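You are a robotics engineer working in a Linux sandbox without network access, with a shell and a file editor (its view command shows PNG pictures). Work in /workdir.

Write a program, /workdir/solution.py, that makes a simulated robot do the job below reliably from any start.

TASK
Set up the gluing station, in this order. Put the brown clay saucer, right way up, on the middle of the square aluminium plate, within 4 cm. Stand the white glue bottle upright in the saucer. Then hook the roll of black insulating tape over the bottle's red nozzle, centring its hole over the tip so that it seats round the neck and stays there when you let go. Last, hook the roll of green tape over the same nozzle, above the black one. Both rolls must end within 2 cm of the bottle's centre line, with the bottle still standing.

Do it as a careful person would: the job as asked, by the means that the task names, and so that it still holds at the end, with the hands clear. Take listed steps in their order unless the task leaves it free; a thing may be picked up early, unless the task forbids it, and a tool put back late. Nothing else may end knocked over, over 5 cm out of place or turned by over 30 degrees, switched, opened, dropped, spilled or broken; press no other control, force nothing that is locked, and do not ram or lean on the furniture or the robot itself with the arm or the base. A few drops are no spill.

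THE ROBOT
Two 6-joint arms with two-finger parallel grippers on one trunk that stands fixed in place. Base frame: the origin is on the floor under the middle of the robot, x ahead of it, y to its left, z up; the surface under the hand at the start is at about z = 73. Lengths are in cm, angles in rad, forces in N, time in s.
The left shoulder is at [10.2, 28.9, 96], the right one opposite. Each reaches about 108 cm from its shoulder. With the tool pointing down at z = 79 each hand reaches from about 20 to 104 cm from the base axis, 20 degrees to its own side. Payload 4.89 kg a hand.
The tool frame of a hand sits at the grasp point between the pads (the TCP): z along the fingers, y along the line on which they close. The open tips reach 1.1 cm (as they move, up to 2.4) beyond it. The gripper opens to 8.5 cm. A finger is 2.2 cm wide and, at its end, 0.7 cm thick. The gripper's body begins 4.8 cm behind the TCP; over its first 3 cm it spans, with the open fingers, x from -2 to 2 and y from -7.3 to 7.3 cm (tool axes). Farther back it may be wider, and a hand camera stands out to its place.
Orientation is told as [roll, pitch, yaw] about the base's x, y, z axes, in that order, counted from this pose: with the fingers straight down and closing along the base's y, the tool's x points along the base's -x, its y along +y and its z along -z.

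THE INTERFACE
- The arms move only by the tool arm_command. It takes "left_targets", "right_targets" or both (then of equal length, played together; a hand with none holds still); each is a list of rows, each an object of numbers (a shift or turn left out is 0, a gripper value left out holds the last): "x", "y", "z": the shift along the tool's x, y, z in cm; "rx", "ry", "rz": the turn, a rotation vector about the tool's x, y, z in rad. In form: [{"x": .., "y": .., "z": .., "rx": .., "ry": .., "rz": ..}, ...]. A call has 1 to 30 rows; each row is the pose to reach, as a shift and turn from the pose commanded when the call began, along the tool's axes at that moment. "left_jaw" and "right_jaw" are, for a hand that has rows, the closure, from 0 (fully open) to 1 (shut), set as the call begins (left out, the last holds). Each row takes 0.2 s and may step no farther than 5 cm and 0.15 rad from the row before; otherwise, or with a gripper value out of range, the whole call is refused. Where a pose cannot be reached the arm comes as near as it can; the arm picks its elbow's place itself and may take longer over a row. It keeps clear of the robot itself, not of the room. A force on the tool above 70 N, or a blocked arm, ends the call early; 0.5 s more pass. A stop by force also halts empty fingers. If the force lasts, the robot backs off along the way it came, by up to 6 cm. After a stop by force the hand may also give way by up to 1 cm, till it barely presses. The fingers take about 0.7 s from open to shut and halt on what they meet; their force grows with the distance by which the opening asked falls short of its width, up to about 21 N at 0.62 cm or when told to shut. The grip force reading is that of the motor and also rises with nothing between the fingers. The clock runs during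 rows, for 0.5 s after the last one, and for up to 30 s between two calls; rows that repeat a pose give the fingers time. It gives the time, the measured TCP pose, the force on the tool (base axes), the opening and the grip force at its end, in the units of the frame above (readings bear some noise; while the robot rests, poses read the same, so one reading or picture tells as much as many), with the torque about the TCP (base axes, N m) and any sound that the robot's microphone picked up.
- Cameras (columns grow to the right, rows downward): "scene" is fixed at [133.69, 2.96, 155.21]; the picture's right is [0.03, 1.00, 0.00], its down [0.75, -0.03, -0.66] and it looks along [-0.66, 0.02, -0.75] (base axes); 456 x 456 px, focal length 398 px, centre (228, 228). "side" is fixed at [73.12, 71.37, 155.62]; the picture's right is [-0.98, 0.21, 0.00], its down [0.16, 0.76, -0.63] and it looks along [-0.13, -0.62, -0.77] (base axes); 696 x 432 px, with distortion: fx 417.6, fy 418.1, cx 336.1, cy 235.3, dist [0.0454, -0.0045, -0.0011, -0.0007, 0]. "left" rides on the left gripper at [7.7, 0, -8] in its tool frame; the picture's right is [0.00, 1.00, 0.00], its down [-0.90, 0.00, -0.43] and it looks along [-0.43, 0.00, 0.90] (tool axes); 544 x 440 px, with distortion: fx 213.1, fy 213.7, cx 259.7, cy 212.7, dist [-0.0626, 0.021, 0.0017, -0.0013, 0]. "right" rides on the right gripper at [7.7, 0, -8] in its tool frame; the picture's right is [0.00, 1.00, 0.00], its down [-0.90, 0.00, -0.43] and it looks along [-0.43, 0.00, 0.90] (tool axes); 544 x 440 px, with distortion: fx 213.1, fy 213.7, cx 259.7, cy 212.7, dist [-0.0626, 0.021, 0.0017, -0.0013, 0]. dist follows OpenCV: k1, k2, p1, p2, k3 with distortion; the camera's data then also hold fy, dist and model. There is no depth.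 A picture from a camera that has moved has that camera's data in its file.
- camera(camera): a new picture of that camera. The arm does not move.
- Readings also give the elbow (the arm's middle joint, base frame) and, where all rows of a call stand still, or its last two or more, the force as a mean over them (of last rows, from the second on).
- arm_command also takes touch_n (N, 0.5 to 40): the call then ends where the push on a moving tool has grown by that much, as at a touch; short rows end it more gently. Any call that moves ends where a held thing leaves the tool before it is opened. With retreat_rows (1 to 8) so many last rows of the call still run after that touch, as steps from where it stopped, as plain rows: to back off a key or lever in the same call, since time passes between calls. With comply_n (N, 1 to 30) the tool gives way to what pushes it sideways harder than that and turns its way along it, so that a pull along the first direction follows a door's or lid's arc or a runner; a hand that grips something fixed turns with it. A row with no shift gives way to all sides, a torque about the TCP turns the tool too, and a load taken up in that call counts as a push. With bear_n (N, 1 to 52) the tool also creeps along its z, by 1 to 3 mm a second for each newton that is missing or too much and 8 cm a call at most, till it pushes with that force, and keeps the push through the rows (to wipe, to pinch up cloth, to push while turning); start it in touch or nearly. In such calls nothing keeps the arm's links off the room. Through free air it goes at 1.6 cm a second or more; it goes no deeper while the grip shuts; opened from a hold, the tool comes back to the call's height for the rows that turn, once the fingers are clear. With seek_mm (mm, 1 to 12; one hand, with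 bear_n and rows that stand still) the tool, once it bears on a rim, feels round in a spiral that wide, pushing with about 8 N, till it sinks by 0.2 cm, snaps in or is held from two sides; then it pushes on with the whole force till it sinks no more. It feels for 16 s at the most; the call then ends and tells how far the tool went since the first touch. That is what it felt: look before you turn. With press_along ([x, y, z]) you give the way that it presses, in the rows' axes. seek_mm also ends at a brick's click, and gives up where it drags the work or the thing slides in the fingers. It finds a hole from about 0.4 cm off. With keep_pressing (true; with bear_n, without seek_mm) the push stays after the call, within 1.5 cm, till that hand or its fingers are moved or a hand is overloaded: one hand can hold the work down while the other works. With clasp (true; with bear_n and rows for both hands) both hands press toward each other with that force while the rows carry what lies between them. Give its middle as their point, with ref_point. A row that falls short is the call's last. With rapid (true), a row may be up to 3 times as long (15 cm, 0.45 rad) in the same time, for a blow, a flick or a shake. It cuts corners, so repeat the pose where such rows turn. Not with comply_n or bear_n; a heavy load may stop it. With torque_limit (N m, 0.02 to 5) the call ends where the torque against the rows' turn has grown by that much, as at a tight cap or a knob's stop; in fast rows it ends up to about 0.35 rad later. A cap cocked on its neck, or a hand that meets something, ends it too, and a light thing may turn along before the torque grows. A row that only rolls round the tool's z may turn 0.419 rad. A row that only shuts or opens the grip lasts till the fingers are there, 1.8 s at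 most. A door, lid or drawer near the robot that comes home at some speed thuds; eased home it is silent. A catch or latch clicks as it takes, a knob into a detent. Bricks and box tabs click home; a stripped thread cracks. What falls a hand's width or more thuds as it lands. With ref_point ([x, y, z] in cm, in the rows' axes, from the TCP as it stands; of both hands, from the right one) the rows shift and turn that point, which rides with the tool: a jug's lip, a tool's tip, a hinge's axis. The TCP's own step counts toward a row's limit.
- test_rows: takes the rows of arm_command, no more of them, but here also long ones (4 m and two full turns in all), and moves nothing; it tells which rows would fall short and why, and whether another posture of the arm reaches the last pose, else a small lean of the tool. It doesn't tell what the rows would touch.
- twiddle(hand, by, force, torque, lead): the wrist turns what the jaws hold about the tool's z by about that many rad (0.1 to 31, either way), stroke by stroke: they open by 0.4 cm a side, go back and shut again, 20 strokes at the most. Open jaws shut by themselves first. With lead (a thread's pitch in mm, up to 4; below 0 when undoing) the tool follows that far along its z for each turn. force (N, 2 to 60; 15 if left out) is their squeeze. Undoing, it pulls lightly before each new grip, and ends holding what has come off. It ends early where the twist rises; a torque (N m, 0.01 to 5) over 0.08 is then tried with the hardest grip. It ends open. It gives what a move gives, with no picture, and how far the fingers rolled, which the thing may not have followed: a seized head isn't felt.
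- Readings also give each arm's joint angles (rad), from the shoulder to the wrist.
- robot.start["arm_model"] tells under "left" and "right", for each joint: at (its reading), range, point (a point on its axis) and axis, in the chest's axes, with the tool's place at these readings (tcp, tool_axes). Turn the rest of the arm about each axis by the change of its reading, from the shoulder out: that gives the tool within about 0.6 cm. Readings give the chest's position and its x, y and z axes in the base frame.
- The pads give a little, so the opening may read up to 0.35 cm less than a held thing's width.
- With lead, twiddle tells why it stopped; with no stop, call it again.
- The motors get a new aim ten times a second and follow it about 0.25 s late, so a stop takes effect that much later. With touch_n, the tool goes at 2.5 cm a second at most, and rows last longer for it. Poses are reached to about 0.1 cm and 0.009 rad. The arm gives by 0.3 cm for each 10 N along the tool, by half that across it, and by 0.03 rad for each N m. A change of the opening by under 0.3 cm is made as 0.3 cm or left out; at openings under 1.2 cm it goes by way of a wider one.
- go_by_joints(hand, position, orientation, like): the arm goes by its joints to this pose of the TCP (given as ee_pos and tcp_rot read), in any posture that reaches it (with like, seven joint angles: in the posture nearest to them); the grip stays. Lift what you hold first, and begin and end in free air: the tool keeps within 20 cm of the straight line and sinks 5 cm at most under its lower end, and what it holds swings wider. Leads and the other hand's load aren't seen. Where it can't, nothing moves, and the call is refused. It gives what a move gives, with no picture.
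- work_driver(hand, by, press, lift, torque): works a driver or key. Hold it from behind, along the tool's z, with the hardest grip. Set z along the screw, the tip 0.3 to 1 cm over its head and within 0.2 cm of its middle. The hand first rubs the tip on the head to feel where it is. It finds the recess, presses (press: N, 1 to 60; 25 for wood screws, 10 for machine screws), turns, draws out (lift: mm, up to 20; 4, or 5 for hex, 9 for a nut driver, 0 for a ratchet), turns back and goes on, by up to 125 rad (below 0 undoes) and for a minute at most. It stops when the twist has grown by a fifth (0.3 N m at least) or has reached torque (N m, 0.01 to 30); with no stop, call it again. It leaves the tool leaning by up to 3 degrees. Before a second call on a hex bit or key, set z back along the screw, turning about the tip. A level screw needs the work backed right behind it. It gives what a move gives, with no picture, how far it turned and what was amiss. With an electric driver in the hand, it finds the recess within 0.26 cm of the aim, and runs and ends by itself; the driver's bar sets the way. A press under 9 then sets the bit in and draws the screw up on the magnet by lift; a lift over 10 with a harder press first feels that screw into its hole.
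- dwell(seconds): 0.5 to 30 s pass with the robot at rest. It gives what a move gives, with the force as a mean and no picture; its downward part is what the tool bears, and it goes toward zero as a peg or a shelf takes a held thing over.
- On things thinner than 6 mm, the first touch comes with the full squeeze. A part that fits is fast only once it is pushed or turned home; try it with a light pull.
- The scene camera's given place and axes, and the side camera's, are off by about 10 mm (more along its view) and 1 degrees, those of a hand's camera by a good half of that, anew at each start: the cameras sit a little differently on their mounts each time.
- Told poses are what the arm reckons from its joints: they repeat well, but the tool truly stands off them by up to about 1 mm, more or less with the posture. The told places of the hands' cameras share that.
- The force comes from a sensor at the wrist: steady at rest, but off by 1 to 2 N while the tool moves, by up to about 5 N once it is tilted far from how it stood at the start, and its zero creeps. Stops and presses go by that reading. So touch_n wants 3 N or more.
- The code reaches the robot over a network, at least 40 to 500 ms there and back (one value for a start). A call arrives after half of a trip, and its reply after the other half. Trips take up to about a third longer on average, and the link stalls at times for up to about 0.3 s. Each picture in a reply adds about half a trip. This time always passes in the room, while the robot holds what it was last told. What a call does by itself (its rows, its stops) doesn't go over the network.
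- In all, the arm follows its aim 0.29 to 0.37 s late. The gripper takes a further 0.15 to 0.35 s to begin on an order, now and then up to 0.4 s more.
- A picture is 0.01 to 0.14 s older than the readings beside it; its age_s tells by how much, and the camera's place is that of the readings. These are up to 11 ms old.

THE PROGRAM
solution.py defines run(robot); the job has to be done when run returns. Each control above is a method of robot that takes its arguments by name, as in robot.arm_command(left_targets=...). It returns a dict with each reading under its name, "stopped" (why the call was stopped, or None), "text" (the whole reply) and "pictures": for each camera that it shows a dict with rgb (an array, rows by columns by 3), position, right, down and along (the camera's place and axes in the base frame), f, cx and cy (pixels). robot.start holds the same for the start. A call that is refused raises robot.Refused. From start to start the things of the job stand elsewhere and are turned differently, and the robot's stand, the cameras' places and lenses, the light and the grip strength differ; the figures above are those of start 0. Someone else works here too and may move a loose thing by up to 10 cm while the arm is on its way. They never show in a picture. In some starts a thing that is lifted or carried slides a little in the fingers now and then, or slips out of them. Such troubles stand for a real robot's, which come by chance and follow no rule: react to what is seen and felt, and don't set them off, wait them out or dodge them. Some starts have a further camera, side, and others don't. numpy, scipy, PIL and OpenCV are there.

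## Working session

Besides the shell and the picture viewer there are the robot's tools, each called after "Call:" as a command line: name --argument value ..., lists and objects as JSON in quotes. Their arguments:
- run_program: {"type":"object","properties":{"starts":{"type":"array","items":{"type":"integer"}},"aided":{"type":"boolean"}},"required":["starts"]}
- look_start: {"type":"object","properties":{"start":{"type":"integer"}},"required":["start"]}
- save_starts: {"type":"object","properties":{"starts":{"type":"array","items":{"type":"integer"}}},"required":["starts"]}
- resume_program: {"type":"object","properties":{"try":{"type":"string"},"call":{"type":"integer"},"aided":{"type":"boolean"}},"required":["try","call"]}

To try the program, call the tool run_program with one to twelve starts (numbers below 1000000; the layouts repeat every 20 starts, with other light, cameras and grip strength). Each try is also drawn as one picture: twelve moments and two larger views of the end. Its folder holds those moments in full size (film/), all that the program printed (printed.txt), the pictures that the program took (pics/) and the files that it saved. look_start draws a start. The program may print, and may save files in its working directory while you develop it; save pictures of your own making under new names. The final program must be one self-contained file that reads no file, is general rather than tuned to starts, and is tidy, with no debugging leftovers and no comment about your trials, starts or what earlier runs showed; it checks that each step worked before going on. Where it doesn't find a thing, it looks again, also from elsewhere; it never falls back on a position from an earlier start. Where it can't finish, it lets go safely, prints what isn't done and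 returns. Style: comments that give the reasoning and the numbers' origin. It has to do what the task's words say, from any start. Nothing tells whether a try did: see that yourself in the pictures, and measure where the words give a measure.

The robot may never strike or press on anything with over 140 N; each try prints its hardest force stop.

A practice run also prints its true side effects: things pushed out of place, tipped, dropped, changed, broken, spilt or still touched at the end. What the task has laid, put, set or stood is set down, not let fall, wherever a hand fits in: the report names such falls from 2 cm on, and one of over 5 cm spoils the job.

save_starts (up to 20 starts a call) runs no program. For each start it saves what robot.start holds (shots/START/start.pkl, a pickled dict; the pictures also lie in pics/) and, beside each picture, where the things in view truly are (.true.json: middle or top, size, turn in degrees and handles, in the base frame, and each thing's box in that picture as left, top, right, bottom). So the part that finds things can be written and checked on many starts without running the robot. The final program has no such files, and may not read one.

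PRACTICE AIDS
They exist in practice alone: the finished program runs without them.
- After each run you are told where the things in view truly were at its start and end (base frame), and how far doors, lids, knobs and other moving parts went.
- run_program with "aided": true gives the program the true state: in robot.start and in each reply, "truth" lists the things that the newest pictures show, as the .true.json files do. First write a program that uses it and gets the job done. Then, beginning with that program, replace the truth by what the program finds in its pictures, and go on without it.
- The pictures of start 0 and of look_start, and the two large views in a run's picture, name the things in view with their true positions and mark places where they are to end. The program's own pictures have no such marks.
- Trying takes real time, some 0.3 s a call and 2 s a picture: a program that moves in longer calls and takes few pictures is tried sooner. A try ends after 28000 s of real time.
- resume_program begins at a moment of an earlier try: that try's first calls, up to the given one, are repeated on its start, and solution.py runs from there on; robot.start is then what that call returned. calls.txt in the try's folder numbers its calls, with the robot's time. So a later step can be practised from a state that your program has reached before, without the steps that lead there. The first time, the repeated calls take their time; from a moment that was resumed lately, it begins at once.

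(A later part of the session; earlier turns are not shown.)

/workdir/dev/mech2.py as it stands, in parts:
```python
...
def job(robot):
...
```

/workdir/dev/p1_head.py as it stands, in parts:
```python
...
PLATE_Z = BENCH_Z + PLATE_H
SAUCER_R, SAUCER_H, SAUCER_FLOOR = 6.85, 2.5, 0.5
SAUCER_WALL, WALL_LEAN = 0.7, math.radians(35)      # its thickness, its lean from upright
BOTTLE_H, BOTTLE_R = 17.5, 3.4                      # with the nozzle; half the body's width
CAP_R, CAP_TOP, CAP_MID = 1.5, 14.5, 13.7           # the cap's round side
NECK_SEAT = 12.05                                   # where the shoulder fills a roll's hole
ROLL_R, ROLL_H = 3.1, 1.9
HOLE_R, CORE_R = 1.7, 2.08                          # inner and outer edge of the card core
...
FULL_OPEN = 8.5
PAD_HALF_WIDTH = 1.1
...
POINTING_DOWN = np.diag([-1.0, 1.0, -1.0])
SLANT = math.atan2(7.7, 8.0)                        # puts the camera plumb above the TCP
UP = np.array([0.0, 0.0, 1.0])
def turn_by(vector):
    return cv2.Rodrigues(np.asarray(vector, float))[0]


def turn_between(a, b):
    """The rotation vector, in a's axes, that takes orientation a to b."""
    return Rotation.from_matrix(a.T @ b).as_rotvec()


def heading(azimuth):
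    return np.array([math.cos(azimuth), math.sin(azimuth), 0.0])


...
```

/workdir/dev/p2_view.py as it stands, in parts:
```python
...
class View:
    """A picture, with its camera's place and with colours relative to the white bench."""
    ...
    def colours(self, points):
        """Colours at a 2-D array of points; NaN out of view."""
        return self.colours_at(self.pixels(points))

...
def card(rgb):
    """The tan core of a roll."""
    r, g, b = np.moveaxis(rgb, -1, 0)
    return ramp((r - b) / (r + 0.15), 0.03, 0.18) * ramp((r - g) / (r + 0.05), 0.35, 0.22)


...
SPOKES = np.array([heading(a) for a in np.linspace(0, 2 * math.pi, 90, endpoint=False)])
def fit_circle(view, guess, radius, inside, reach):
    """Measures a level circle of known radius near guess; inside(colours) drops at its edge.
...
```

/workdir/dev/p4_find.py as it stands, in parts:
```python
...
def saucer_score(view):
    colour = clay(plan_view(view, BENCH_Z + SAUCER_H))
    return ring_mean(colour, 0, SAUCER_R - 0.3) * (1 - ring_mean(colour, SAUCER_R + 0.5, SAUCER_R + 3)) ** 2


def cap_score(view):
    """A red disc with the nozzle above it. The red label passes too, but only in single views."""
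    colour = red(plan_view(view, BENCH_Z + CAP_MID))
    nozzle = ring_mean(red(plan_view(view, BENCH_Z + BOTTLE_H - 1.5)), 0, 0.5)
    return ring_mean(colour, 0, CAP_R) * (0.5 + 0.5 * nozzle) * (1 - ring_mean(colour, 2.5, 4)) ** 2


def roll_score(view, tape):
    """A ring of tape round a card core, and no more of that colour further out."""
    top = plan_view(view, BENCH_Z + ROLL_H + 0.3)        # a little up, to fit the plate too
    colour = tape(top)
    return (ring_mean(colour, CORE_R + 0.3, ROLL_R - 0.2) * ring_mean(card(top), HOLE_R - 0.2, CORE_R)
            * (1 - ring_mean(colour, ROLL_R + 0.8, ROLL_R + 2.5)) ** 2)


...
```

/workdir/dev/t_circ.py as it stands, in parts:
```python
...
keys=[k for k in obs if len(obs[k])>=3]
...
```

```bash
cd /workdir; cat dev/lib0.py dev/mech2.py; cat dev/mont.py
```

```text
import math, time, pickle
import numpy as np, cv2
from scipy.spatial.transform import Rotation as Rot
R_DOWN=np.diag([-1.,1.,-1.])
def unit(v): v=np.asarray(v,float); return v/np.linalg.norm(v)
def rotv(v): return cv2.Rodrigues(np.asarray(v,float))[0]
def logr(R): return Rot.from_matrix(R).as_rotvec()
def slanted(az,tilt):
    """camera on top; fingers point towards azimuth az, tilt from vertical"""
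    h=np.array([math.cos(az),math.sin(az),0]); u=np.array([0,0,1.])
    z=math.sin(tilt)*h-math.cos(tilt)*u; x=math.cos(tilt)*h+math.sin(tilt)*u
    return np.column_stack([x,np.cross(z,x),z])
class Kin:
    J=[0,1,3,4,5,6]
    def __init__(s,start,side):
        m=start['arm_model'][side]; C=np.array(start['chest axes']).T; c=np.array(start['chest position'])
        s.q0=np.array(m['at'])[s.J]; s.rng=np.array(m['range'])[s.J]
        s.pt=np.array(m['point'])[s.J]@C.T+c; s.ax=np.array([unit(C@np.array(m['axis'][j])) for j in s.J])
        s.p0=C@np.array(m['tcp'])+c; s.R0=Rot.from_matrix(C@np.array(m['tool_axes']).T).as_matrix()
    def fk(s,q):
        R=np.eye(3); t=np.zeros(3); P=[];A=[]
        for i in range(6):
            P.append(R@s.pt[i]+t); A.append(R@s.ax[i])
            Ri=rotv(s.ax[i]*(q[i]-s.q0[i])); t=t+R@(s.pt[i]-Ri@s.pt[i]); R=R@Ri
        return R@s.p0+t,R@s.R0,np.array(P),np.array(A)
    def ik(s,p,R,q):
        q=np.array(q,float)
        for it in range(60):
            pc,Rc,P,A=s.fk(q)
            e=np.r_[(p-pc)/30,logr(R@Rc.T)]
            if np.linalg.norm(e)<1e-3: return q
            J=np.vstack([np.cross(A,pc-P).T/30,A.T])
            d=J.T@np.linalg.solve(J@J.T+1e-3*np.eye(6),e)
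            q+=d*min(1,0.4/np.abs(d).max())
        return None
class Arm:
    def __init__(s,robot,side):
        s.r=robot; s.side=side; s.kin=Kin(robot.start,side); s.take(robot.start)
    def take(s,rep):
        s.rep=rep; k=s.side
        s.p=np.array(rep[k+'_ee_pos']); s.R=Rot.from_euler('xyz',rep[k+'_tcp_rot']).as_matrix()@R_DOWN
        s.q=np.array(rep[k+'_joint angles'])[Kin.J]; s.w=rep[k+'_grip_width']; s.F=np.array(rep[k+'_force'])
    def go(s,p=None,R=None,step=4.5,turn=0.14,hold=0,**kw):
        p=s.p if p is None else np.array(p,float); R=s.R if R is None else R
        d=s.R.T@(p-s.p); w=logr(s.R.T@R)
        n=max(1,int(math.ceil(max(np.linalg.norm(d)/step,np.linalg.norm(w)/turn))))
        if n+hold>30:
            s.go(s.p+(p-s.p)/2,s.R@rotv(w/2),step,turn,**kw)
            if s.rep['stopped']: return s.rep
            return s.go(p,R,step,turn,hold,**kw)
        rows=[dict(zip(('x','y','z','rx','ry','rz'),map(float,np.r_[d,w]*min(1,(i+1)/n)))) for i in range(n+hold)]
        if 'jaw' in kw: kw[s.side+'_jaw']=kw.pop('jaw')
        s.take(s.r.arm_command(**{s.side+'_targets':rows},**kw))
        if s.rep['stopped'] or np.linalg.norm(s.p-p)>0.3 or s.rep[s.side+'_grasp_force']>5: print(f"{s.side[0]} t={s.rep['time']:.1f} p={s.p} err={np.round(s.p-p,2)} w={s.w} F={s.F} g={s.rep[s.side+'_grasp_force']} stop={s.rep['stopped']}")
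        return s.rep
LOG=[]
d=math.radians
UP=np.array([0,0,1.])
def snap(robot,cam,tag,arm):
    rep=robot.camera(camera=cam)
    LOG.append(dict(tag=tag,side=arm.side,pic=rep['pictures'][cam],p=arm.p,R=arm.R,w=arm.w,truth=rep.get('truth')))
    return rep
def find(th,n,near=None):
    c=[t for t in th if t['name']==n]
    if not c: return None
    if near is not None: c.sort(key=lambda t:np.linalg.norm(np.array(t['centre'])[:len(near)]-near))
    return c[0]
def tip(w): return np.interp(w,[0,2.5,4.25,6.2,8.5],[2.45,2.4,2.25,1.85,1.1])
def hvec(a): return np.array([math.cos(a),math.sin(a),0])
def show(arm,n,near,tag):
    t=find(arm.rep['truth'],n,near)
    if t: print('   ##',tag,t['centre'],'tilt',t['tilt'],'yaw',t['yaw'],'rel',np.round(np.array(t['centre'])-arm.p,2))
    return t
def radial(arm,p):
    b=arm.kin.pt[0]; return math.atan2(p[1]-b[1],p[0]-b[0])
def run(robot):
    import sys; sys.stdout=open('out.txt','w',buffering=1)
    try: job(robot)
    finally: pickle.dump(LOG,open('log.pkl','wb'))

def carry(A,name,p,R=None,n=6,step=1.0):
    p0=A.p.copy(); R0=A.R.copy(); R=R0 if R is None else R; w=logr(R0.T@R)
    for k in range(1,n+1):
        A.go(p0+(p-p0)*k/n,R0@rotv(w*k/n),step=step)
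        t=find(A.rep['truth'],name,A.p)
        print(f"   ## {name[:5]} t={A.rep['time']:.1f} z={A.p[2]:.1f} rel={np.round(np.array(t['centre'])-A.p,1)} tilt={t['tilt']} w={A.w} g={A.rep[A.side+'_grasp_force']} {(A.rep['stopped'] or '')[:60]}")
        if A.rep['stopped']: print(A.rep['text'][-300:]); return False
    return True
def job(robot):
    th=robot.start['truth']
    C=lambda t:np.array(t.get('centre',t.get('top')),float)
    B=find(th,'glue bottle'); bot=C(B)
    blk=C(find(th,'insulating tape',np.array([70,60]))); grn=C(find(th,'insulating tape',np.array([80,-60])))
    L=Arm(robot,'left'); Rr=Arm(robot,'right'); A=L
    A.go(R=slanted(d(-100),0))
    az=radial(A,bot)-d(20)
    # a deep hold: cap at the heel of the pads
    R=slanted(az,d(50)); A.go(np.r_[bot[:2],100],R); A.go(np.r_[bot[:2],94],hold=10); snap(robot,A.side,'bot_pre',A); bot=C(show(A,'glue bottle',None,'pre'))
    p=np.r_[bot[:2],85.8]-R[:,2]*0.5
    A.go(p,step=1.5); A.go(jaw=1,hold=3); show(A,'glue bottle',None,'grip'); snap(robot,A.side,'bot_grip',A); p=A.p.copy()
    ok=carry(A,'glue bottle',p+UP*5.5,n=2) and carry(A,'glue bottle',p+UP*5.5+[-15,0,0],n=3,step=2) and carry(A,'glue bottle',p+UP*5.5,n=3,step=2)
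    if ok: A.go(p,step=0.5,touch_n=3.5)
    A.go(jaw=0,hold=3); A.go(np.r_[A.p[:2],100]); A.go([70,45,105],slanted(d(-25),d(44))); show(A,'glue bottle',None,'end')
    A=Rr; A.go(R=slanted(d(100),0)); rol=grn
    R=slanted(radial(A,rol)+d(20),d(44)); off=lambda R:-R[:,2]*tip(6.2)+R[:,0]*1.1
    for k in range(2):
        A.go(np.r_[A.p[:2],100],jaw=0); A.go(np.r_[rol[:2],100],R); A.go(np.r_[rol[:2],80],hold=10); snap(robot,A.side,'pre',A); t=show(A,'insulating tape',rol,'pre'); rol=C(t)
        if t['tilt']>10: break
        p=np.r_[rol[:2],73.15]+off(R)
        A.go(p,step=1); A.go(jaw=1,hold=3); show(A,'insulating tape',A.p,'grip'); snap(robot,A.side,'grip',A)
        ok=carry(A,'insulating tape',p+UP*20,n=5,step=2) and carry(A,'insulating tape',p+UP*20+[0,15,0],n=3,step=2) and carry(A,'insulating tape',p+UP*20,n=3,step=2)
        if ok: A.go(p+UP*2); A.go(p,step=0.3,touch_n=3.5)
        A.go(jaw=0,hold=10); rol=C(show(A,'insulating tape',A.p,'end'))
        if rol[2]<70: break
import pickle,cv2,numpy as np,sys,glob
def mont(ims,n=3,out='/workdir/view/ex.png'):
    ims=list(ims)
    while len(ims)%n: ims.append(ims[0]*0)
    cv2.imwrite(out,np.vstack([np.hstack(ims[i:i+n]) for i in range(0,len(ims),n)])[...,::-1])
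if __name__=='__main__':
    L=pickle.load(open(glob.glob(f'/workdir/runs/{sys.argv[1]}*/log.pkl')[0],'rb'))
    ims=[]
    for l in L:
        if len(sys.argv)>2 and l['tag'] not in sys.argv[2:]: continue
        im=l['pic']['rgb'].copy(); cv2.putText(im,l['tag'],(5,20),0,0.6,(255,255,0),2); ims.append(im)
    mont(ims)
```

View /workdir/start0/pics/000_scene.png

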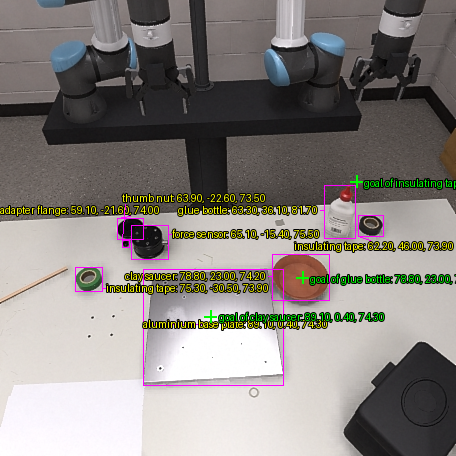

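```bash
cd /workdir; cat dev/mech.py dev/t_clut.py dev/t_circ.py dev/vis0.py; python3 -c "
import pickle,numpy as np
s=pickle.load(open('shots/0/start.pkl','rb'))
print(s.keys()); 
import json
print(json.dumps(s['arm_model'],default=lambda o:o.tolist()))
print(s['pictures']['left'].keys())
"; ls shots/0 shots/0/pics pics | head -30; cat tools_ls.py
```

```text
LOG=[]
d=math.radians
UP=np.array([0,0,1.])
def snap(robot,cam,tag,arm):
    rep=robot.camera(camera=cam)
    LOG.append(dict(tag=tag,side=arm.side,pic=rep['pictures'][cam],p=arm.p,R=arm.R,w=arm.w,truth=rep.get('truth')))
    return rep
def find(th,n,near=None):
    c=[t for t in th if t['name']==n]
    if not c: return None
    if near is not None: c.sort(key=lambda t:np.linalg.norm(np.array(t['centre'])[:len(near)]-near))
    return c[0]
def tip(w): return np.interp(w,[0,2.5,4.25,6.2,8.5],[2.45,2.4,2.25,1.85,1.1])
def hvec(a): return np.array([math.cos(a),math.sin(a),0])
def show(arm,n,near,tag):
    t=find(arm.rep['truth'],n,near)
    if t: print('   ##',tag,t['centre'],'tilt',t['tilt'],'yaw',t['yaw'],'rel',np.round(np.array(t['centre'])-arm.p,2))
    return t
def radial(arm,p):
    b=arm.kin.pt[0]; return math.atan2(p[1]-b[1],p[0]-b[0])
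def run(robot):
    import sys; sys.stdout=open('out.txt','w',buffering=1)
    try: job(robot)
    finally: pickle.dump(LOG,open('log.pkl','wb'))
def job(robot):
    th=robot.start['truth']
    C=lambda t:np.array(t.get('centre',t.get('top')),float)
    bot=C(find(th,'glue bottle')); sau=C(find(th,'clay saucer')); plate=C(find(th,'aluminium base plate'))
    blk=C(find(th,'insulating tape',np.array([70,60]))); grn=C(find(th,'insulating tape',np.array([80,-60])))
    L=Arm(robot,'left'); Rr=Arm(robot,'right')
    print('start',sau,bot,blk,grn)
    A=L; sg=1
    def rim(az,t=d(35)):
        h=hvec(az); z=math.sin(t)*h-math.cos(t)*UP; y=-sg*(math.cos(t)*h+math.sin(t)*UP)
        return np.column_stack([np.cross(y,z),y,z])
    az=radial(A,sau); R=rim(az)
    def tcp(c,az,R): return np.r_[c[:2],c[2]]+UP*1.25-6.0*hvec(az)-R[:,2]*2.4
    A.go([A.p[0],A.p[1]-10,102],R,jaw=0.73)
    p=tcp(np.r_[sau[:2],73],az,R)
    A.go(np.r_[(p-5*R[:,2])[:2],100]); A.go(p-5*R[:,2]); snap(robot,A.side,'sau_pre',A)
    t=show(A,'clay saucer',None,'pre'); sau=C(t); p=tcp(np.r_[sau[:2],73],az,R)
    A.go(p-4*R[:,2]); A.go(p,step=0.7,hold=1,touch_n=6)
    A.go(jaw=1,hold=3); show(A,'clay saucer',None,'grip')
    A.go(A.p+UP*4,step=1); snap(robot,A.side,'sau_lift',A); show(A,'clay saucer',None,'lift')
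    az=radial(A,plate)-d(10); R=rim(az); p=tcp(plate,az,R)
    A.go(p+UP*2.5,R,step=2); snap(robot,A.side,'sau_over',A); show(A,'clay saucer',None,'over')
    A.go(p-UP*0.6,step=0.2,touch_n=3.5); show(A,'clay saucer',None,'down')
    A.go(jaw=0.73,hold=3); A.go(A.p-5*A.R[:,2],step=1.5); t=show(A,'clay saucer',None,'placed'); sau=C(t)
    A.go(np.r_[A.p[:2],100],jaw=0)
    # bottle
    R=slanted(radial(A,bot)-d(20),d(44)); off=lambda R:-R[:,2]*(tip(3)-0.85)+R[:,0]*0.2
    A.go(np.r_[bot[:2],100],R); snap(robot,A.side,'bot_pre',A); bot=C(show(A,'glue bottle',None,'pre'))
    p=np.r_[bot[:2],86.7]+off(R)
    A.go(p+UP*6); snap(robot,A.side,'bot_near',A); A.go(p,step=1.5,jaw=0.3); A.go(jaw=1,hold=3); show(A,'glue bottle',None,'grip'); snap(robot,A.side,'bot_grip',A)
    A.go(A.p+UP*5.5,step=1); snap(robot,A.side,'bot_lift',A); show(A,'glue bottle',None,'lift')
    R=slanted(radial(A,sau)-d(20),d(44)); p=np.r_[sau[:2],86.7+1.8]+off(R)
    A.go(p+UP*3.7,R,step=2); snap(robot,A.side,'bot_over',A); show(A,'glue bottle',None,'over')
    A.go(p+UP*1.5,step=1); A.go(p-UP*0.5,step=0.15,touch_n=3.5); show(A,'glue bottle',None,'down')
    A.go(jaw=0.3,hold=3); A.go(A.p+UP*7,step=1.5,jaw=0); snap(robot,A.side,'bot_placed',A); t=show(A,'glue bottle',None,'placed'); bot=C(t)
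    for A,sg,rol,nm in ((L,1,blk,'blk'),(Rr,-1,grn,'grn')):
        if A is Rr:
            L.go(np.r_[L.p[:2],102]); L.go([70,45,105],slanted(d(-25),d(44)))
            A.go(R=slanted(d(100),0))
        R=slanted(radial(A,rol)-sg*d(20),d(44)); off=lambda R:-R[:,2]*tip(6.2)+R[:,0]*1.1
        A.go(np.r_[A.p[:2],100]); A.go(np.r_[rol[:2],100],R); A.go(np.r_[rol[:2],82]); snap(robot,A.side,nm+'_pre',A); rol=C(show(A,'insulating tape',rol,'pre'))
        p=np.r_[rol[:2],73.3]+off(R)
        A.go(p+UP*4); snap(robot,A.side,nm+'_near',A); A.go(p,step=1); A.go(jaw=1,hold=3); show(A,'insulating tape',A.p,'grip'); snap(robot,A.side,nm+'_grip',A)
        A.go(A.p+UP*21,step=2); snap(robot,A.side,nm+'_lift',A); show(A,'insulating tape',A.p,'lift')
        R=slanted(radial(A,bot)-sg*d(20),d(44))
        A.go(np.r_[bot[:2],94]+off(R),R,step=2); snap(robot,A.side,nm+'_over',A); t=show(A,'insulating tape',A.p,'over'); bot=C(show(A,'glue bottle',None,'bottle'))
        if np.linalg.norm(C(t)-A.p)>4: print('LOST'); continue
        p=A.p+np.r_[bot[:2]-C(t)[:2],0]
        A.go(p-UP*3.5,step=1,hold=1); snap(robot,A.side,nm+'_mid',A); show(A,'insulating tape',A.p,'mid')
        A.go(p-UP*8,step=0.17,touch_n=3.5); snap(robot,A.side,nm+'_down',A); show(A,'insulating tape',A.p,'down'); show(A,'glue bottle',None,'bottle')
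        A.go(jaw=0,hold=3); A.go(A.p+UP*8,step=1.5); snap(robot,A.side,nm+'_placed',A); show(A,'insulating tape',A.p,'placed'); show(A,'glue bottle',None,'bottle')
    A.go(A.p+UP*3-12*hvec(radial(A,bot))); snap(robot,A.side,'end',A)
import sys; sys.path.insert(0,'/workdir/dev')
import glob,pickle,time,json
exec(''.join(open('/workdir/dev/'+f).read() for f in('p1_head.py','p2_view.py','p3_cal.py','p4_find.py')))
from mont import mont
M=pickle.load(open('/workdir/dev/mounts.pkl','rb'))
ims=[]
for s in (2,3,5,8,10,14):
    P=pickle.load(open(f'/workdir/shots/{s}/start.pkl','rb'))['pictures']
    V=[View(p,M.get((str(s),c))) for c,p in P.items() if c!='side']
    t0=time.time(); b=bench_outline(V); C=map_clutter(V,b); print(len(C),time.time()-t0)
    im=(np.clip(np.nan_to_num(plan_view(V[0],73))*200,0,255)).astype(np.uint8); im[~b]//=2
    col=cv2.applyColorMap(np.arange(256,dtype=np.uint8)[None],cv2.COLORMAP_JET)[0,:,::-1]
    for x,y,t,_ in C: cv2.circle(im,(int((y+72)/CELL),int((x-40)/CELL)),1,tuple(map(int,col[int((t-73)*12.7)])),-1)
    ims.append(im)
mont(ims,3)
import sys,glob,pickle
exec(open('/workdir/dev/p1_head.py').read()+open('/workdir/dev/p2_view.py').read())
np.set_printoptions(precision=2,suppress=True,linewidth=200)
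Z=np.zeros(6)
obs={}
for d in sorted(glob.glob('/workdir/runs/00[2345]*')):
    for l in pickle.load(open(d+'/log.pkl','rb')):
        v=View(l['pic'],Z); side=l.get('side','left')
        if l['tag'] in ('sau_pre',): continue
        for t in l['truth']:
            if t.get('tilt',9)>1 or 'centre' not in t: continue
            c=np.array(t['centre'],float)
            if t['name']=='insulating tape': c[2]=t['foot_top_z'][1]; r=CORE_R; f=lambda c:c[...,0]; reach=.8; k='core'
            elif t['name']=='glue bottle': c[2]=t['foot_top_z'][0]+CAP_TOP; r=CAP_R; f=red; reach=1; k='cap'
            elif t['name']=='clay saucer': c[2]=t['foot_top_z'][1]; r=SAUCER_R; f=clay; reach=1.5; k='sau'
            else: continue
            u=c-v.place; dist=np.linalg.norm(u)
            if -u[2]/dist<(0.97 if k=='cap' else 0.6) or dist>50: continue
            m,sh=fit_circle(v,c,r,f,reach)
            if sh>0.7 and np.linalg.norm(m-c)<3.5: obs.setdefault((d.split('start')[1],side),[]).append((k,v.tool_axes.T@(m-v.tcp),v.tool_axes.T@(c-v.tcp),sh,d,l['tag']))
keys=[k for k in obs if len(obs[k])>=3]
def res(x,out=False):
    o=[];sc=dict(zip(('core','cap','sau'),1+x[:3]))
    for i,k in enumerate(keys):
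        m=x[3+6*i:9+6*i]
        for kind,a,b,sh,*_ in obs[k]:
            u=(a-CAMERA_AT)*sc[kind]; e=CAMERA_AT+m[:3]+turn_by(m[3:])@u-b
            n=u/np.linalg.norm(u); along=e@n; D=np.linalg.norm(u)
            o+=list((e-along*n)/(0.06+0.002*D))+[along/(0.06+D*D/(2000 if kind!='sau' else 5000))]
        o+=list(m[:3]/0.5)+list(m[3:]/0.008)
    return np.array(o)
r=least_squares(res,np.zeros(3+6*len(keys)),loss='soft_l1')
print('radius scale',r.x[:3]*100,'median res',np.median(np.abs(r.fun)))
M={}
for i,k in enumerate(keys):
    m=r.x[3+6*i:9+6*i]; M[k]=m; print(k,len(obs[k]),m[:3],np.degrees(m[3:]))
pickle.dump(M,open('/workdir/dev/mounts.pkl','wb'))
import numpy as np, cv2, pickle, math
def project(pic,P):
    P=np.asarray(P,float)-pic['position']
    z=P@pic['along']; x=P@pic['right']/z; y=P@pic['down']/z
    k1,k2,p1,p2,k3=pic.get('dist',np.zeros(5)); r2=x*x+y*y; g=1+r2*(k1+r2*(k2+r2*k3))
    xd=x*g+2*p1*x*y+p2*(r2+2*x*x); yd=y*g+p1*(r2+2*y*y)+2*p2*x*y
    return np.stack([pic['f']*xd+pic['cx'],pic.get('fy',pic['f'])*yd+pic['cy']],-1)
def plane(pic,o,a,b,ra,rb,s=50,grid=True):
    A=np.arange(ra[0],ra[1],1/s); B=np.arange(rb[1],rb[0],-1/s)
    P=np.array(o)+A[None,:,None]*np.array(a)+B[:,None,None]*np.array(b)
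    uv=project(pic,P).astype(np.float32)-0.5
    im=cv2.remap(pic['rgb'],uv[...,0],uv[...,1],cv2.INTER_CUBIC)
    if grid:
        ov=im.copy()
        for i in range(int(np.ceil(ra[0])),int(ra[1])+1):
            x=int((i-ra[0])*s); cv2.line(ov,(x,0),(x,9999),(0,120,255),1); cv2.putText(im,str(i),(x+2,12),0,.4,(0,255,0)); cv2.putText(ov,str(i),(x+2,12),0,.4,(0,255,0))
        for i in range(int(np.ceil(rb[0])),int(rb[1])+1):
            y=int((rb[1]-i)*s); cv2.line(ov,(0,y),(9999,y),(0,120,255),1); cv2.putText(im,str(i),(2,y-2),0,.4,(0,160,0)); cv2.putText(ov,str(i),(2,y-2),0,.4,(0,160,0))
        im=cv2.addWeighted(im,.6,ov,.4,0)
    return im
dict_keys(['stopped', 'text', 'time', 'left_ee_pos', 'left_tcp_rot', 'left_force', 'left_moment', 'left_grip_width', 'left_grasp_force', 'left_joint angles', 'left_elbow', 'right_ee_pos', 'right_tcp_rot', 'right_force', 'right_moment', 'right_grip_width', 'right_grasp_force', 'right_joint angles', 'right_elbow', 'chest position', 'chest axes', 'pictures', 'arm_model'])
{"left": {"at": [-0.31084, -0.12881, 0.0, 1.85703, 1.72875, 1.57202, -0.30945], "range": [[-2.96706, 2.96706], [-1.65806, 1.95477], [0.0, 0.0], [0.03491, 2.86234], [-1.15192, 4.76475], [-2.96706, 2.96706], [-3.05433, 3.05433]], "point": [[6.0, 42.0, 0.0], [10.22, 28.86, 0.0], [10.22, 28.86, 0.0], [1.02, 39.66, 42.15], [37.88, 51.5, 36.01], [41.76, 39.41, 36.01], [51.28, 42.48, 26.01]], "axis": [[0.0, 0.0, -1.0], [-0.3058, 0.9521, 0.0], [0.0, 0.0, 0.0], [-0.3058, 0.9521, 0.0], [0.3058, -0.9521, 0.0], [0.9521, 0.3058, 0.0007], [-0.0003, -0.0013, 1.0]], "slides": [false, false, false, false, false, false, false], "tcp": [51.29, 42.5, 11.81], "tool_axes": [[-1.0, -0.0014, -0.0003], [-0.0014, 1.0, 0.0013], [0.0003, 0.0013, -1.0]]}, "right": {"at": [0.3831, 0.2323, 0.0,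 1.43047, 1.66312, 1.5687, 0.38345], "range": [[-2.96706, 2.96706], [-1.65806, 1.95477], [0.0, 0.0], [0.03491, 2.86234], [-1.15192, 4.76475], [-2.96706, 2.96706], [-3.05433, 3.05433]], "point": [[6.0, -42.0, 0.0], [0.84, -29.2, 0.0], [0.84, -29.2, 0.0], [14.81, -37.69, 41.36], [51.02, -23.1, 37.76], [46.27, -11.32, 37.76], [55.54, -7.56, 27.76]], "axis": [[0.0, 0.0, 1.0], [-0.3739, 0.9275, 0.0], [0.0, 0.0, 0.0], [-0.3739, 0.9275, 0.0], [0.3739, -0.9275, 0.0], [-0.9275, -0.3739, -0.0004], [-0.0004, 0.0021, -1.0]], "slides": [false, false, false, false, false, false, false], "tcp": [55.54, -7.53, 13.56], "tool_axes": [[-1.0, 0.0002, 0.0004], [0.0002, 1.0, 0.0021], [-0.0004, 0.0021, -1.0]]}}
dict_keys(['position', 'right', 'down', 'along', 'f', 'cx', 'cy', 'fy', 'dist', 'model', 'age_s', 'rgb'])
pics:

shots/0:
pics
start.pkl

shots/0/pics:
000_left.json
000_left.png
000_left.true.json
000_right.json
000_right.png
000_right.true.json
000_scene.json
000_scene.png
000_scene.true.json
000_side.json
000_side.png
000_side.true.json
import pickle, json, glob, sys
import numpy as np
for s in range(7,20):
    d=pickle.load(open(f'shots/{s}/start.pkl','rb'))
    print('==',s,len(d['pictures']), d['left_ee_pos'], d['right_ee_pos'], 'scene',d['pictures']['scene']['position'], d['pictures']['scene']['f'])
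    seen={}
    for f in sorted(glob.glob(f'shots/{s}/pics/*.true.json')):
        for t in json.load(open(f))['things']:
            k=(t['name'],tuple(t.get('centre',t.get('top',[]))))
            seen.setdefault(k,[t,[]])[1].append(f.split('_')[-1].split('.')[0][:2])
    o=[]
    for k,(t,c) in seen.items():
        if t['name'] in('plant saucer','thumb nut','adapter flange'): continue
        if 'size' not in t: print(t); continue
        o.append(f"{k[0][:5]} {k[1][:2]} {t['yaw']:.0f} t{t.get('tilt')} "+(''.join(c) if len(c)<len(d['pictures']) else ''))
    print('    ',' | '.join(o))
```

View /workdir/runs/003_start13/film.png

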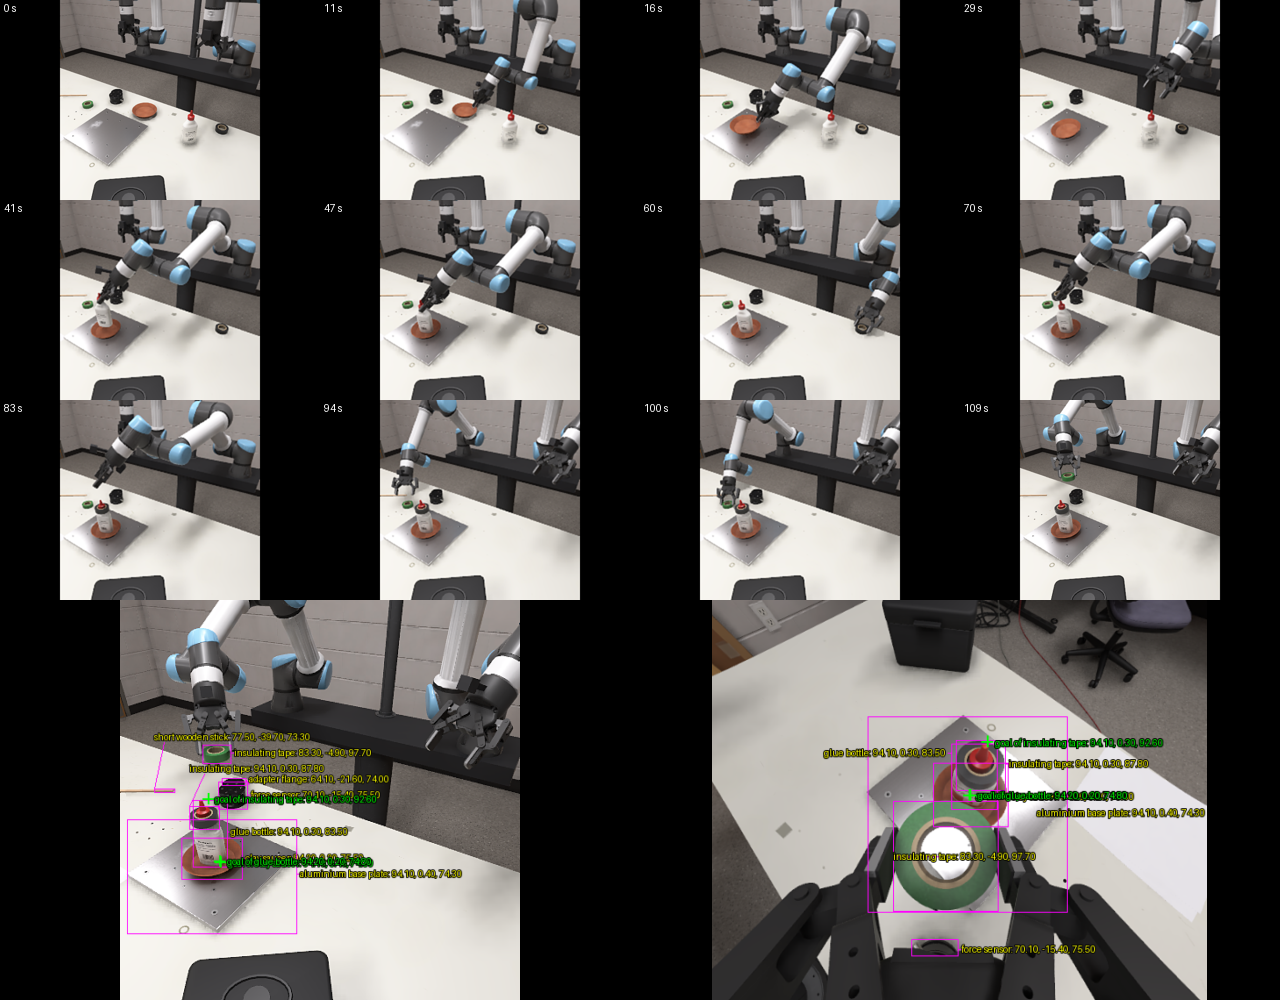

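```bash
cd /workdir; cat > dev/p5_arm.py <<'EOF'


# ---------------------------------------------------------------- the arms

def slanted(azimuth, slant=SLANT):
    """Tool axes with the fingers down and along azimuth, closing level, the camera on top."""
    x = math.cos(slant) * heading(azimuth) + math.sin(slant) * UP
    z = math.sin(slant) * heading(azimuth) - math.cos(slant) * UP
    return np.column_stack([x, np.cross(z, x), z])


def tip_reach(opening):
    """How far the tips stand beyond the TCP: they swing on 5.7 cm links, from 1.1 to 2.5 cm."""
    return math.sqrt(5.7 ** 2 - (opening / 2 - 0.47) ** 2) - 3.17


def hand_spheres(opening):
    """The hand as spheres (x, y, z, radius) in tool axes."""
    half, tip = opening / 2, tip_reach(opening)
    spheres = [(0, 0, -11.5, 3.8), (0, 0, -17, 4.3), (7.7, 0, -9.5, 3.2)]      # palm, wrist, camera
    for side in (1, -1):
        spheres += [(x, side * (half + 0.35), tip - z, 0.6) for x in (-0.6, 0.6) for z in (0.5, 2.0)]
        spheres += [(0, side * (half + 1.2), tip - 4.5, 1.5), (0, side * (3.5 + 0.42 * half), -6.3, 2.0),
                    (0, side * 2, -6.8, 2.0)]
    return np.array(spheres)


def placed(spheres, origin, axes):
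    return np.column_stack([origin + spheres[:, :3] @ axes.T, spheres[:, 3]])


def clearance(spheres, columns):
    """The least gap between spheres and upright columns (x, y, top, radius)."""
    columns = columns[np.hypot(*(columns[:, :2] - spheres[0, :2]).T) < 45]
    offsets = spheres[:, None] - columns
    beside = np.maximum(np.hypot(offsets[..., 0], offsets[..., 1]) - columns[:, 3], 0)
    return (np.hypot(beside, np.maximum(offsets[..., 2], 0)) - spheres[:, 3:]).min(initial=99)


class Arm:
    """One arm: what it can reach, its moves, its last readings and its camera."""

    def __init__(self, robot, side):
        self.robot, self.side = robot, side
        self.sign = 1 if side == "left" else -1
        self.mount = np.zeros(6)
        self.asked = FULL_OPEN
        model = robot.start["arm_model"][side]
        chest, origin = np.transpose(robot.start["chest axes"]), robot.start["chest position"]
        self.used = [j for j, (low, high) in enumerate(model["range"]) if high > low]
        self.zero, self.range, points, pivots = (np.array(model[key])[self.used]
                                                 for key in ("at", "range", "point", "axis"))
        self.points = np.vstack([points, model["tcp"]]) @ chest.T + origin
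        self.pivots = pivots @ chest.T / np.linalg.norm(pivots, axis=1, keepdims=True)
        self.zero_axes = Rotation.from_matrix(chest @ np.transpose(model["tool_axes"])).as_matrix()
        self.read(robot.start)

    def read(self, reply):
        self.tcp = np.array(reply[self.side + "_ee_pos"], float)
        self.axes = Rotation.from_euler("xyz", reply[self.side + "_tcp_rot"]).as_matrix() @ POINTING_DOWN
        self.angles = np.array(reply[self.side + "_joint angles"])[self.used]
        self.opening = reply[self.side + "_grip_width"]

    def chain(self, angles):
        """For these joint angles: the joints' points and the TCP, the joints' axes, the tool's axes."""
        turn, points, pivots = np.eye(3), [self.points[0]], []
        for pivot, link, angle in zip(self.pivots, np.diff(self.points, axis=0), angles - self.zero):
            pivots.append(turn @ pivot)
            turn = turn @ turn_by(pivot * angle)
            points.append(points[-1] + turn @ link)
        return np.array(points), np.array(pivots), turn @ self.zero_axes

    def solve(self, tcp, axes, angles):
        """Joint angles for a pose, by damped steps from the given ones; None if it is a strain."""
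        for _ in range(30):
            points, pivots, now = self.chain(angles)
            error = np.r_[(tcp - points[-1]) / 30, now @ turn_between(now, axes)]     # 30 cm weigh as 1 rad
            if np.linalg.norm(error) < 2e-3:
                spare = np.minimum(angles - self.range[:, 0], self.range[:, 1] - angles)
                return angles if spare.min() > 0.08 else None
            jacobian = np.vstack([np.cross(pivots, points[-1] - points[:-1]).T / 30, pivots.T])
            step = jacobian.T @ np.linalg.solve(jacobian @ jacobian.T + 1e-3 * np.eye(6), error)
            angles = angles + step * min(1, 0.4 / np.abs(step).max())
        return None

    def spheres(self, poses, opening):
        """Forearm, wrist and hand as spheres at each of the poses; None if one is out of reach."""
        angles, result = self.angles, []
        for tcp, axes in poses:
            angles = self.solve(tcp, axes, angles)
            if angles is None:
                return None
            points = self.chain(angles)[0]
            links = np.vstack([np.linspace(points[2], points[3], 5), points[4], tcp - 24 * axes[:, 2]])
            result.append(np.vstack([placed(hand_spheres(opening), tcp, axes),
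                                     np.column_stack([links, np.full(len(links), 6.0)])]))
        return result

    def bearing(self, point, inward=0.0):
        """The azimuth from the arm's base to a point, turned inward to the robot's middle."""
        return math.atan2(point[1] - self.points[0, 1], point[0] - self.points[0, 0]) - self.sign * inward

    def move(self, *poses, step=4.5, opening=None, settle=0, touch=None):
        """Goes straight from pose to pose, step cm a row; tells why it was stopped, if it was."""
        if opening is not None:
            self.asked = opening
        options = {self.side + "_jaw": 1 - self.asked / FULL_OPEN}
        if touch:
            options["touch_n"] = touch
        poses = list(poses) or [(self.tcp, self.axes)]
        poses += poses[-1:] * settle
        # One call takes 30 rows, of at most 5 cm and 0.15 rad.
        for _ in range(10):
            rows, last = [], (self.tcp, self.axes)
            while poses and len(rows) < 30:
                shift, turn = poses[0][0] - last[0], turn_between(last[1], poses[0][1])
                count = math.ceil(max(np.linalg.norm(shift) / step, np.linalg.norm(turn) / 0.14, 1))
                last = poses.pop(0) if count == 1 else (last[0] + shift / count, last[1] @ turn_by(turn / count))
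                row = np.r_[(last[0] - self.tcp) @ self.axes, turn_between(self.axes, last[1])]
                rows.append(dict(zip(("x", "y", "z", "rx", "ry", "rz"), row.tolist())))
            reply = self.robot.arm_command(**{self.side + "_targets": rows}, **options)
            self.read(reply)
            if reply["stopped"] or not poses:
                return reply["stopped"]
        return "the arm does not get there"

    def set_opening(self, opening):
        """The fingers take up to 0.75 s to begin and 0.7 s for a full stroke: five rows and a call's end."""
        self.move(opening=opening, settle=4)

    def holds(self):
        """Empty fingers go on to the opening that was asked."""
        return self.opening > self.asked + 0.3

    def picture(self):
        return self.robot.camera(camera=self.side)["pictures"][self.side]

    def look(self):
        return View(self.picture(), self.mount)
EOF
cat > dev/p6_things.py <<'EOF'


# ---------------------------------------------------------------- the things and their grasps

class Thing:
    """A thing of the job. All are gripped on a round part, so any azimuth of the hand will do.

    foot is the middle of its underside. Each kind gives:
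    outline        its (height, radius) steps, as an obstacle
    mark_height    the height of the circle by which it is measured
    gap, squeeze   the openings to come in with and to ask for in holding it. The full force
                   comes 0.62 cm short of its width; no more is asked than shows a loss clearly
    carry_z, pace  the height of its foot and the cm a row when it is carried
    inward         the range and the best of the hand's azimuths, in degrees from the arm's own
    """
    inward = (range(-10, 91, 10), 20)

    def __init__(self, name):
        self.name, self.foot, self.done = name, None, False
        self.missed = []                     # azimuths at which a grasp failed

    def pose(self, arm, foot, azimuth, back=0.0):
        """The hand's pose for holding it at foot, or so many cm back along its way in."""
        offset, axes, way_out = self.grasp(arm)
        turn = turn_by(UP * azimuth)
        return foot + turn @ (offset + back * way_out), turn @ axes

    def columns(self):
        return np.array([[*self.foot[:2], self.foot[2] + height, radius] for height, radius in self.outline])

    def spheres(self, foot):
        """Its lower edge, which is what would meet anything that stands on the bench."""
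        ring = foot + UP + SPOKES[::6] * (self.outline[0][1] - 1)
        return np.column_stack([ring, np.ones(len(ring))])

    def measure(self, view, guess):
        """Its foot, from a near picture and a guess good to about 1 cm; None if it isn't there."""
        middle, good = self.fit(view, guess + UP * self.mark_height)
        return middle - UP * self.mark_height if good else None


class Saucer(Thing):
    outline, mark_height = [(SAUCER_H, SAUCER_R)], SAUCER_H
    gap, squeeze = SAUCER_WALL + 1.6, 0.0
    carry_z, pace = PLATE_Z + 2.5, 2.5       # held by one side, it droops
    inward = (range(-40, 71, 10), 0)
    least_score = 0.5

    def score(self, view):
        return saucer_score(view)

    def fit(self, view, guess):
        middle, share = fit_circle(view, guess, SAUCER_R, clay, 1.5)
        return middle, share > 0.55          # the fingers may hide a third of the rim

    def grasp(self, arm):
        """Wider than the hand opens, it is pinched by its near wall, the tips half way down it."""
        axes = slanted(0, WALL_LEAN) @ turn_by(UP * arm.sign * math.pi / 2)
        wall = np.array([-6.0, 0, SAUCER_H / 2])
        return wall - axes[:, 2] * tip_reach(SAUCER_WALL), axes, -axes[:, 2]


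class Bottle(Thing):
    outline, mark_height = [(NECK_SEAT + 2 * ROLL_H, BOTTLE_R), (BOTTLE_H, CAP_R)], CAP_TOP
    gap, squeeze = FULL_OPEN, 2 * CAP_R - 0.9
    carry_z, pace = PLATE_Z + 1.6, 2.0
    least_score = 0.45

    def score(self, view):
        return cap_score(view)

    def fit(self, view, guess):
        middle, share = fit_circle(view, guess, CAP_R, red, 1.0)
        return middle, share > 0.65

    def grasp(self, arm):
        """By the cap, so that it hangs plumb; the pads' lower corners stay above the shoulder."""
        axes = slanted(0)
        return UP * CAP_MID + axes @ [0.2, 0, 0.85 - tip_reach(2 * CAP_R)], axes, UP


class Roll(Thing):
    outline, mark_height = [(ROLL_H, ROLL_R)], ROLL_H
    gap, squeeze = FULL_OPEN, 2 * ROLL_R - 1.0
    carry_z, pace = PLATE_Z + 1.6, 3.0

    def __init__(self, name, tape, least_score):
        super().__init__(name)
        self.tape, self.least_score = tape, least_score

    def score(self, view):
        return roll_score(view, self.tape)

    def fit(self, view, guess):
        """The core's outer edge: first by its tan colour, then more sharply by its red alone."""
        rough, _ = fit_circle(view, guess, CORE_R, lambda rgb: card(rgb) * rgb[..., 0], 1.0)
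        middle, share = fit_circle(view, rough, CORE_R, lambda rgb: rgb[..., 0], 0.3)
        tape = np.nan_to_num(self.tape(view.colours(middle + SPOKES[None] * (CORE_R + ROLL_R) / 2)))
        return middle, share > 0.65 and tape.mean() > 0.3

    def grasp(self, arm):
        """Across its outside, which leaves the hole free; the pads' lower corners 0.3 cm up."""
        axes = slanted(0)
        return UP * 0.3 + axes @ [PAD_HALF_WIDTH, 0, -tip_reach(2 * ROLL_R)], axes, UP
EOF
python3 - <<'EOF'
import glob,pickle
exec(''.join(open('/workdir/dev/'+f).read() for f in('p1_head.py','p2_view.py','p3_cal.py','p4_find.py','p5_arm.py','p6_things.py')))
np.set_printoptions(precision=2,suppress=True,linewidth=200)
class R: start=pickle.load(open('/workdir/shots/0/start.pkl','rb'))
L=Arm(R,'left'); Rr=Arm(R,'right')
print(Saucer('s').grasp(L)); print(Saucer('s').grasp(Rr)[1])
print([round(tip_reach(w),2) for w in (0,.7,3,6.2,8.5)])
M=pickle.load(open('/workdir/dev/mounts.pkl','rb'))
for d in sorted(glob.glob('/workdir/runs/00[2345]*')):
    o=[]
    for l in pickle.load(open(d+'/log.pkl','rb')):
        k=(d.split('start')[1],l.get('side','left'))
        if k not in M: continue
        v=View(l['pic'],M[k])
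        if l['tag'] in('sau_pre','sau_lift','sau_over'):
            t=[t for t in l['truth'] if t['name']=='clay saucer'][0]
            c=np.array(t['centre']); c[2]=t['foot_top_z'][1]
            m,sh=fit_circle(v,c+[.5,-.4,0],SAUCER_R,clay,1.5); o.append(f"{l['tag']} {m-c} {sh:.2f} t{t['tilt']}")
    if o: print(d[-10:],' | '.join(o))
EOF
```

```text
(array([-7.45,  0.  ,  3.32]), array([[ 0.  , -0.82,  0.57],
       [-1.  , -0.  ,  0.  ],
       [ 0.  , -0.57, -0.82]]), array([-0.57, -0.  ,  0.82]))
[[ 0.    0.82  0.57]
 [ 1.   -0.    0.  ]
 [ 0.    0.57 -0.82]]
[2.51, 2.53, 2.44, 1.89, 1.1]
03_start13 sau_pre [-0.74  0.09  0.05] 0.76 t0 | sau_lift [ 1.66 -0.3  -0.73] 0.56 t3 | sau_over [-2.3   1.17  0.54] 0.40 t3
04_start10 sau_pre [-0.44  0.09  0.08] 0.76 t0 | sau_lift [-0.15 -0.04 -0.03] 0.68 t0 | sau_over [-0.37 -0.05  0.03] 0.66 t0
04_start14 sau_pre [-0.61 -0.01  0.09] 0.78 t0 | sau_lift [-0.44 -0.12 -0.03] 0.68 t1 | sau_over [-0.44 -0.09 -0.02] 0.66 t0
04_start18 sau_pre [-0.48 -0.11  0.12] 0.77 t0 | sau_lift [-1.56  0.71  0.34] 0.56 t3 | sau_over [-1.63  0.84  0.3 ] 0.56 t3
004_start2 sau_pre [-2.42 -0.07 -0.45] 0.67 t0 | sau_lift [-0.47 -0.08 -0.06] 0.71 t0 | sau_over [ 0.5 -0.4  0. ] 0.00 t0
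004_start3 sau_pre [-0.35 -0.05  0.01] 0.86 t0 | sau_lift [-0.15 -0.07 -0.01] 0.71 t0 | sau_over [-0.21 -0.13  0.06] 0.66 t1
004_start5 sau_pre [-0.51  0.02  0.08] 0.76 t0 | sau_lift [-0.19 -0.07  0.04] 0.69 t0 | sau_over [-0.27 -0.11 -0.02] 0.71 t0
004_start6 sau_pre [ 1.52 -2.67  0.05] 0.82 t0 | sau_lift [-0.25  0.   -0.02] 0.72 t0 | sau_over [ 0.5 -0.4  0. ] 0.00 t0
004_start8 sau_pre [-0.59  0.01  0.24] 0.68 t0 | sau_lift [-0.31 -0.22  0.09] 0.54 t1 | sau_over [ 0.17 -0.47 -0.09] 0.59 t1
```

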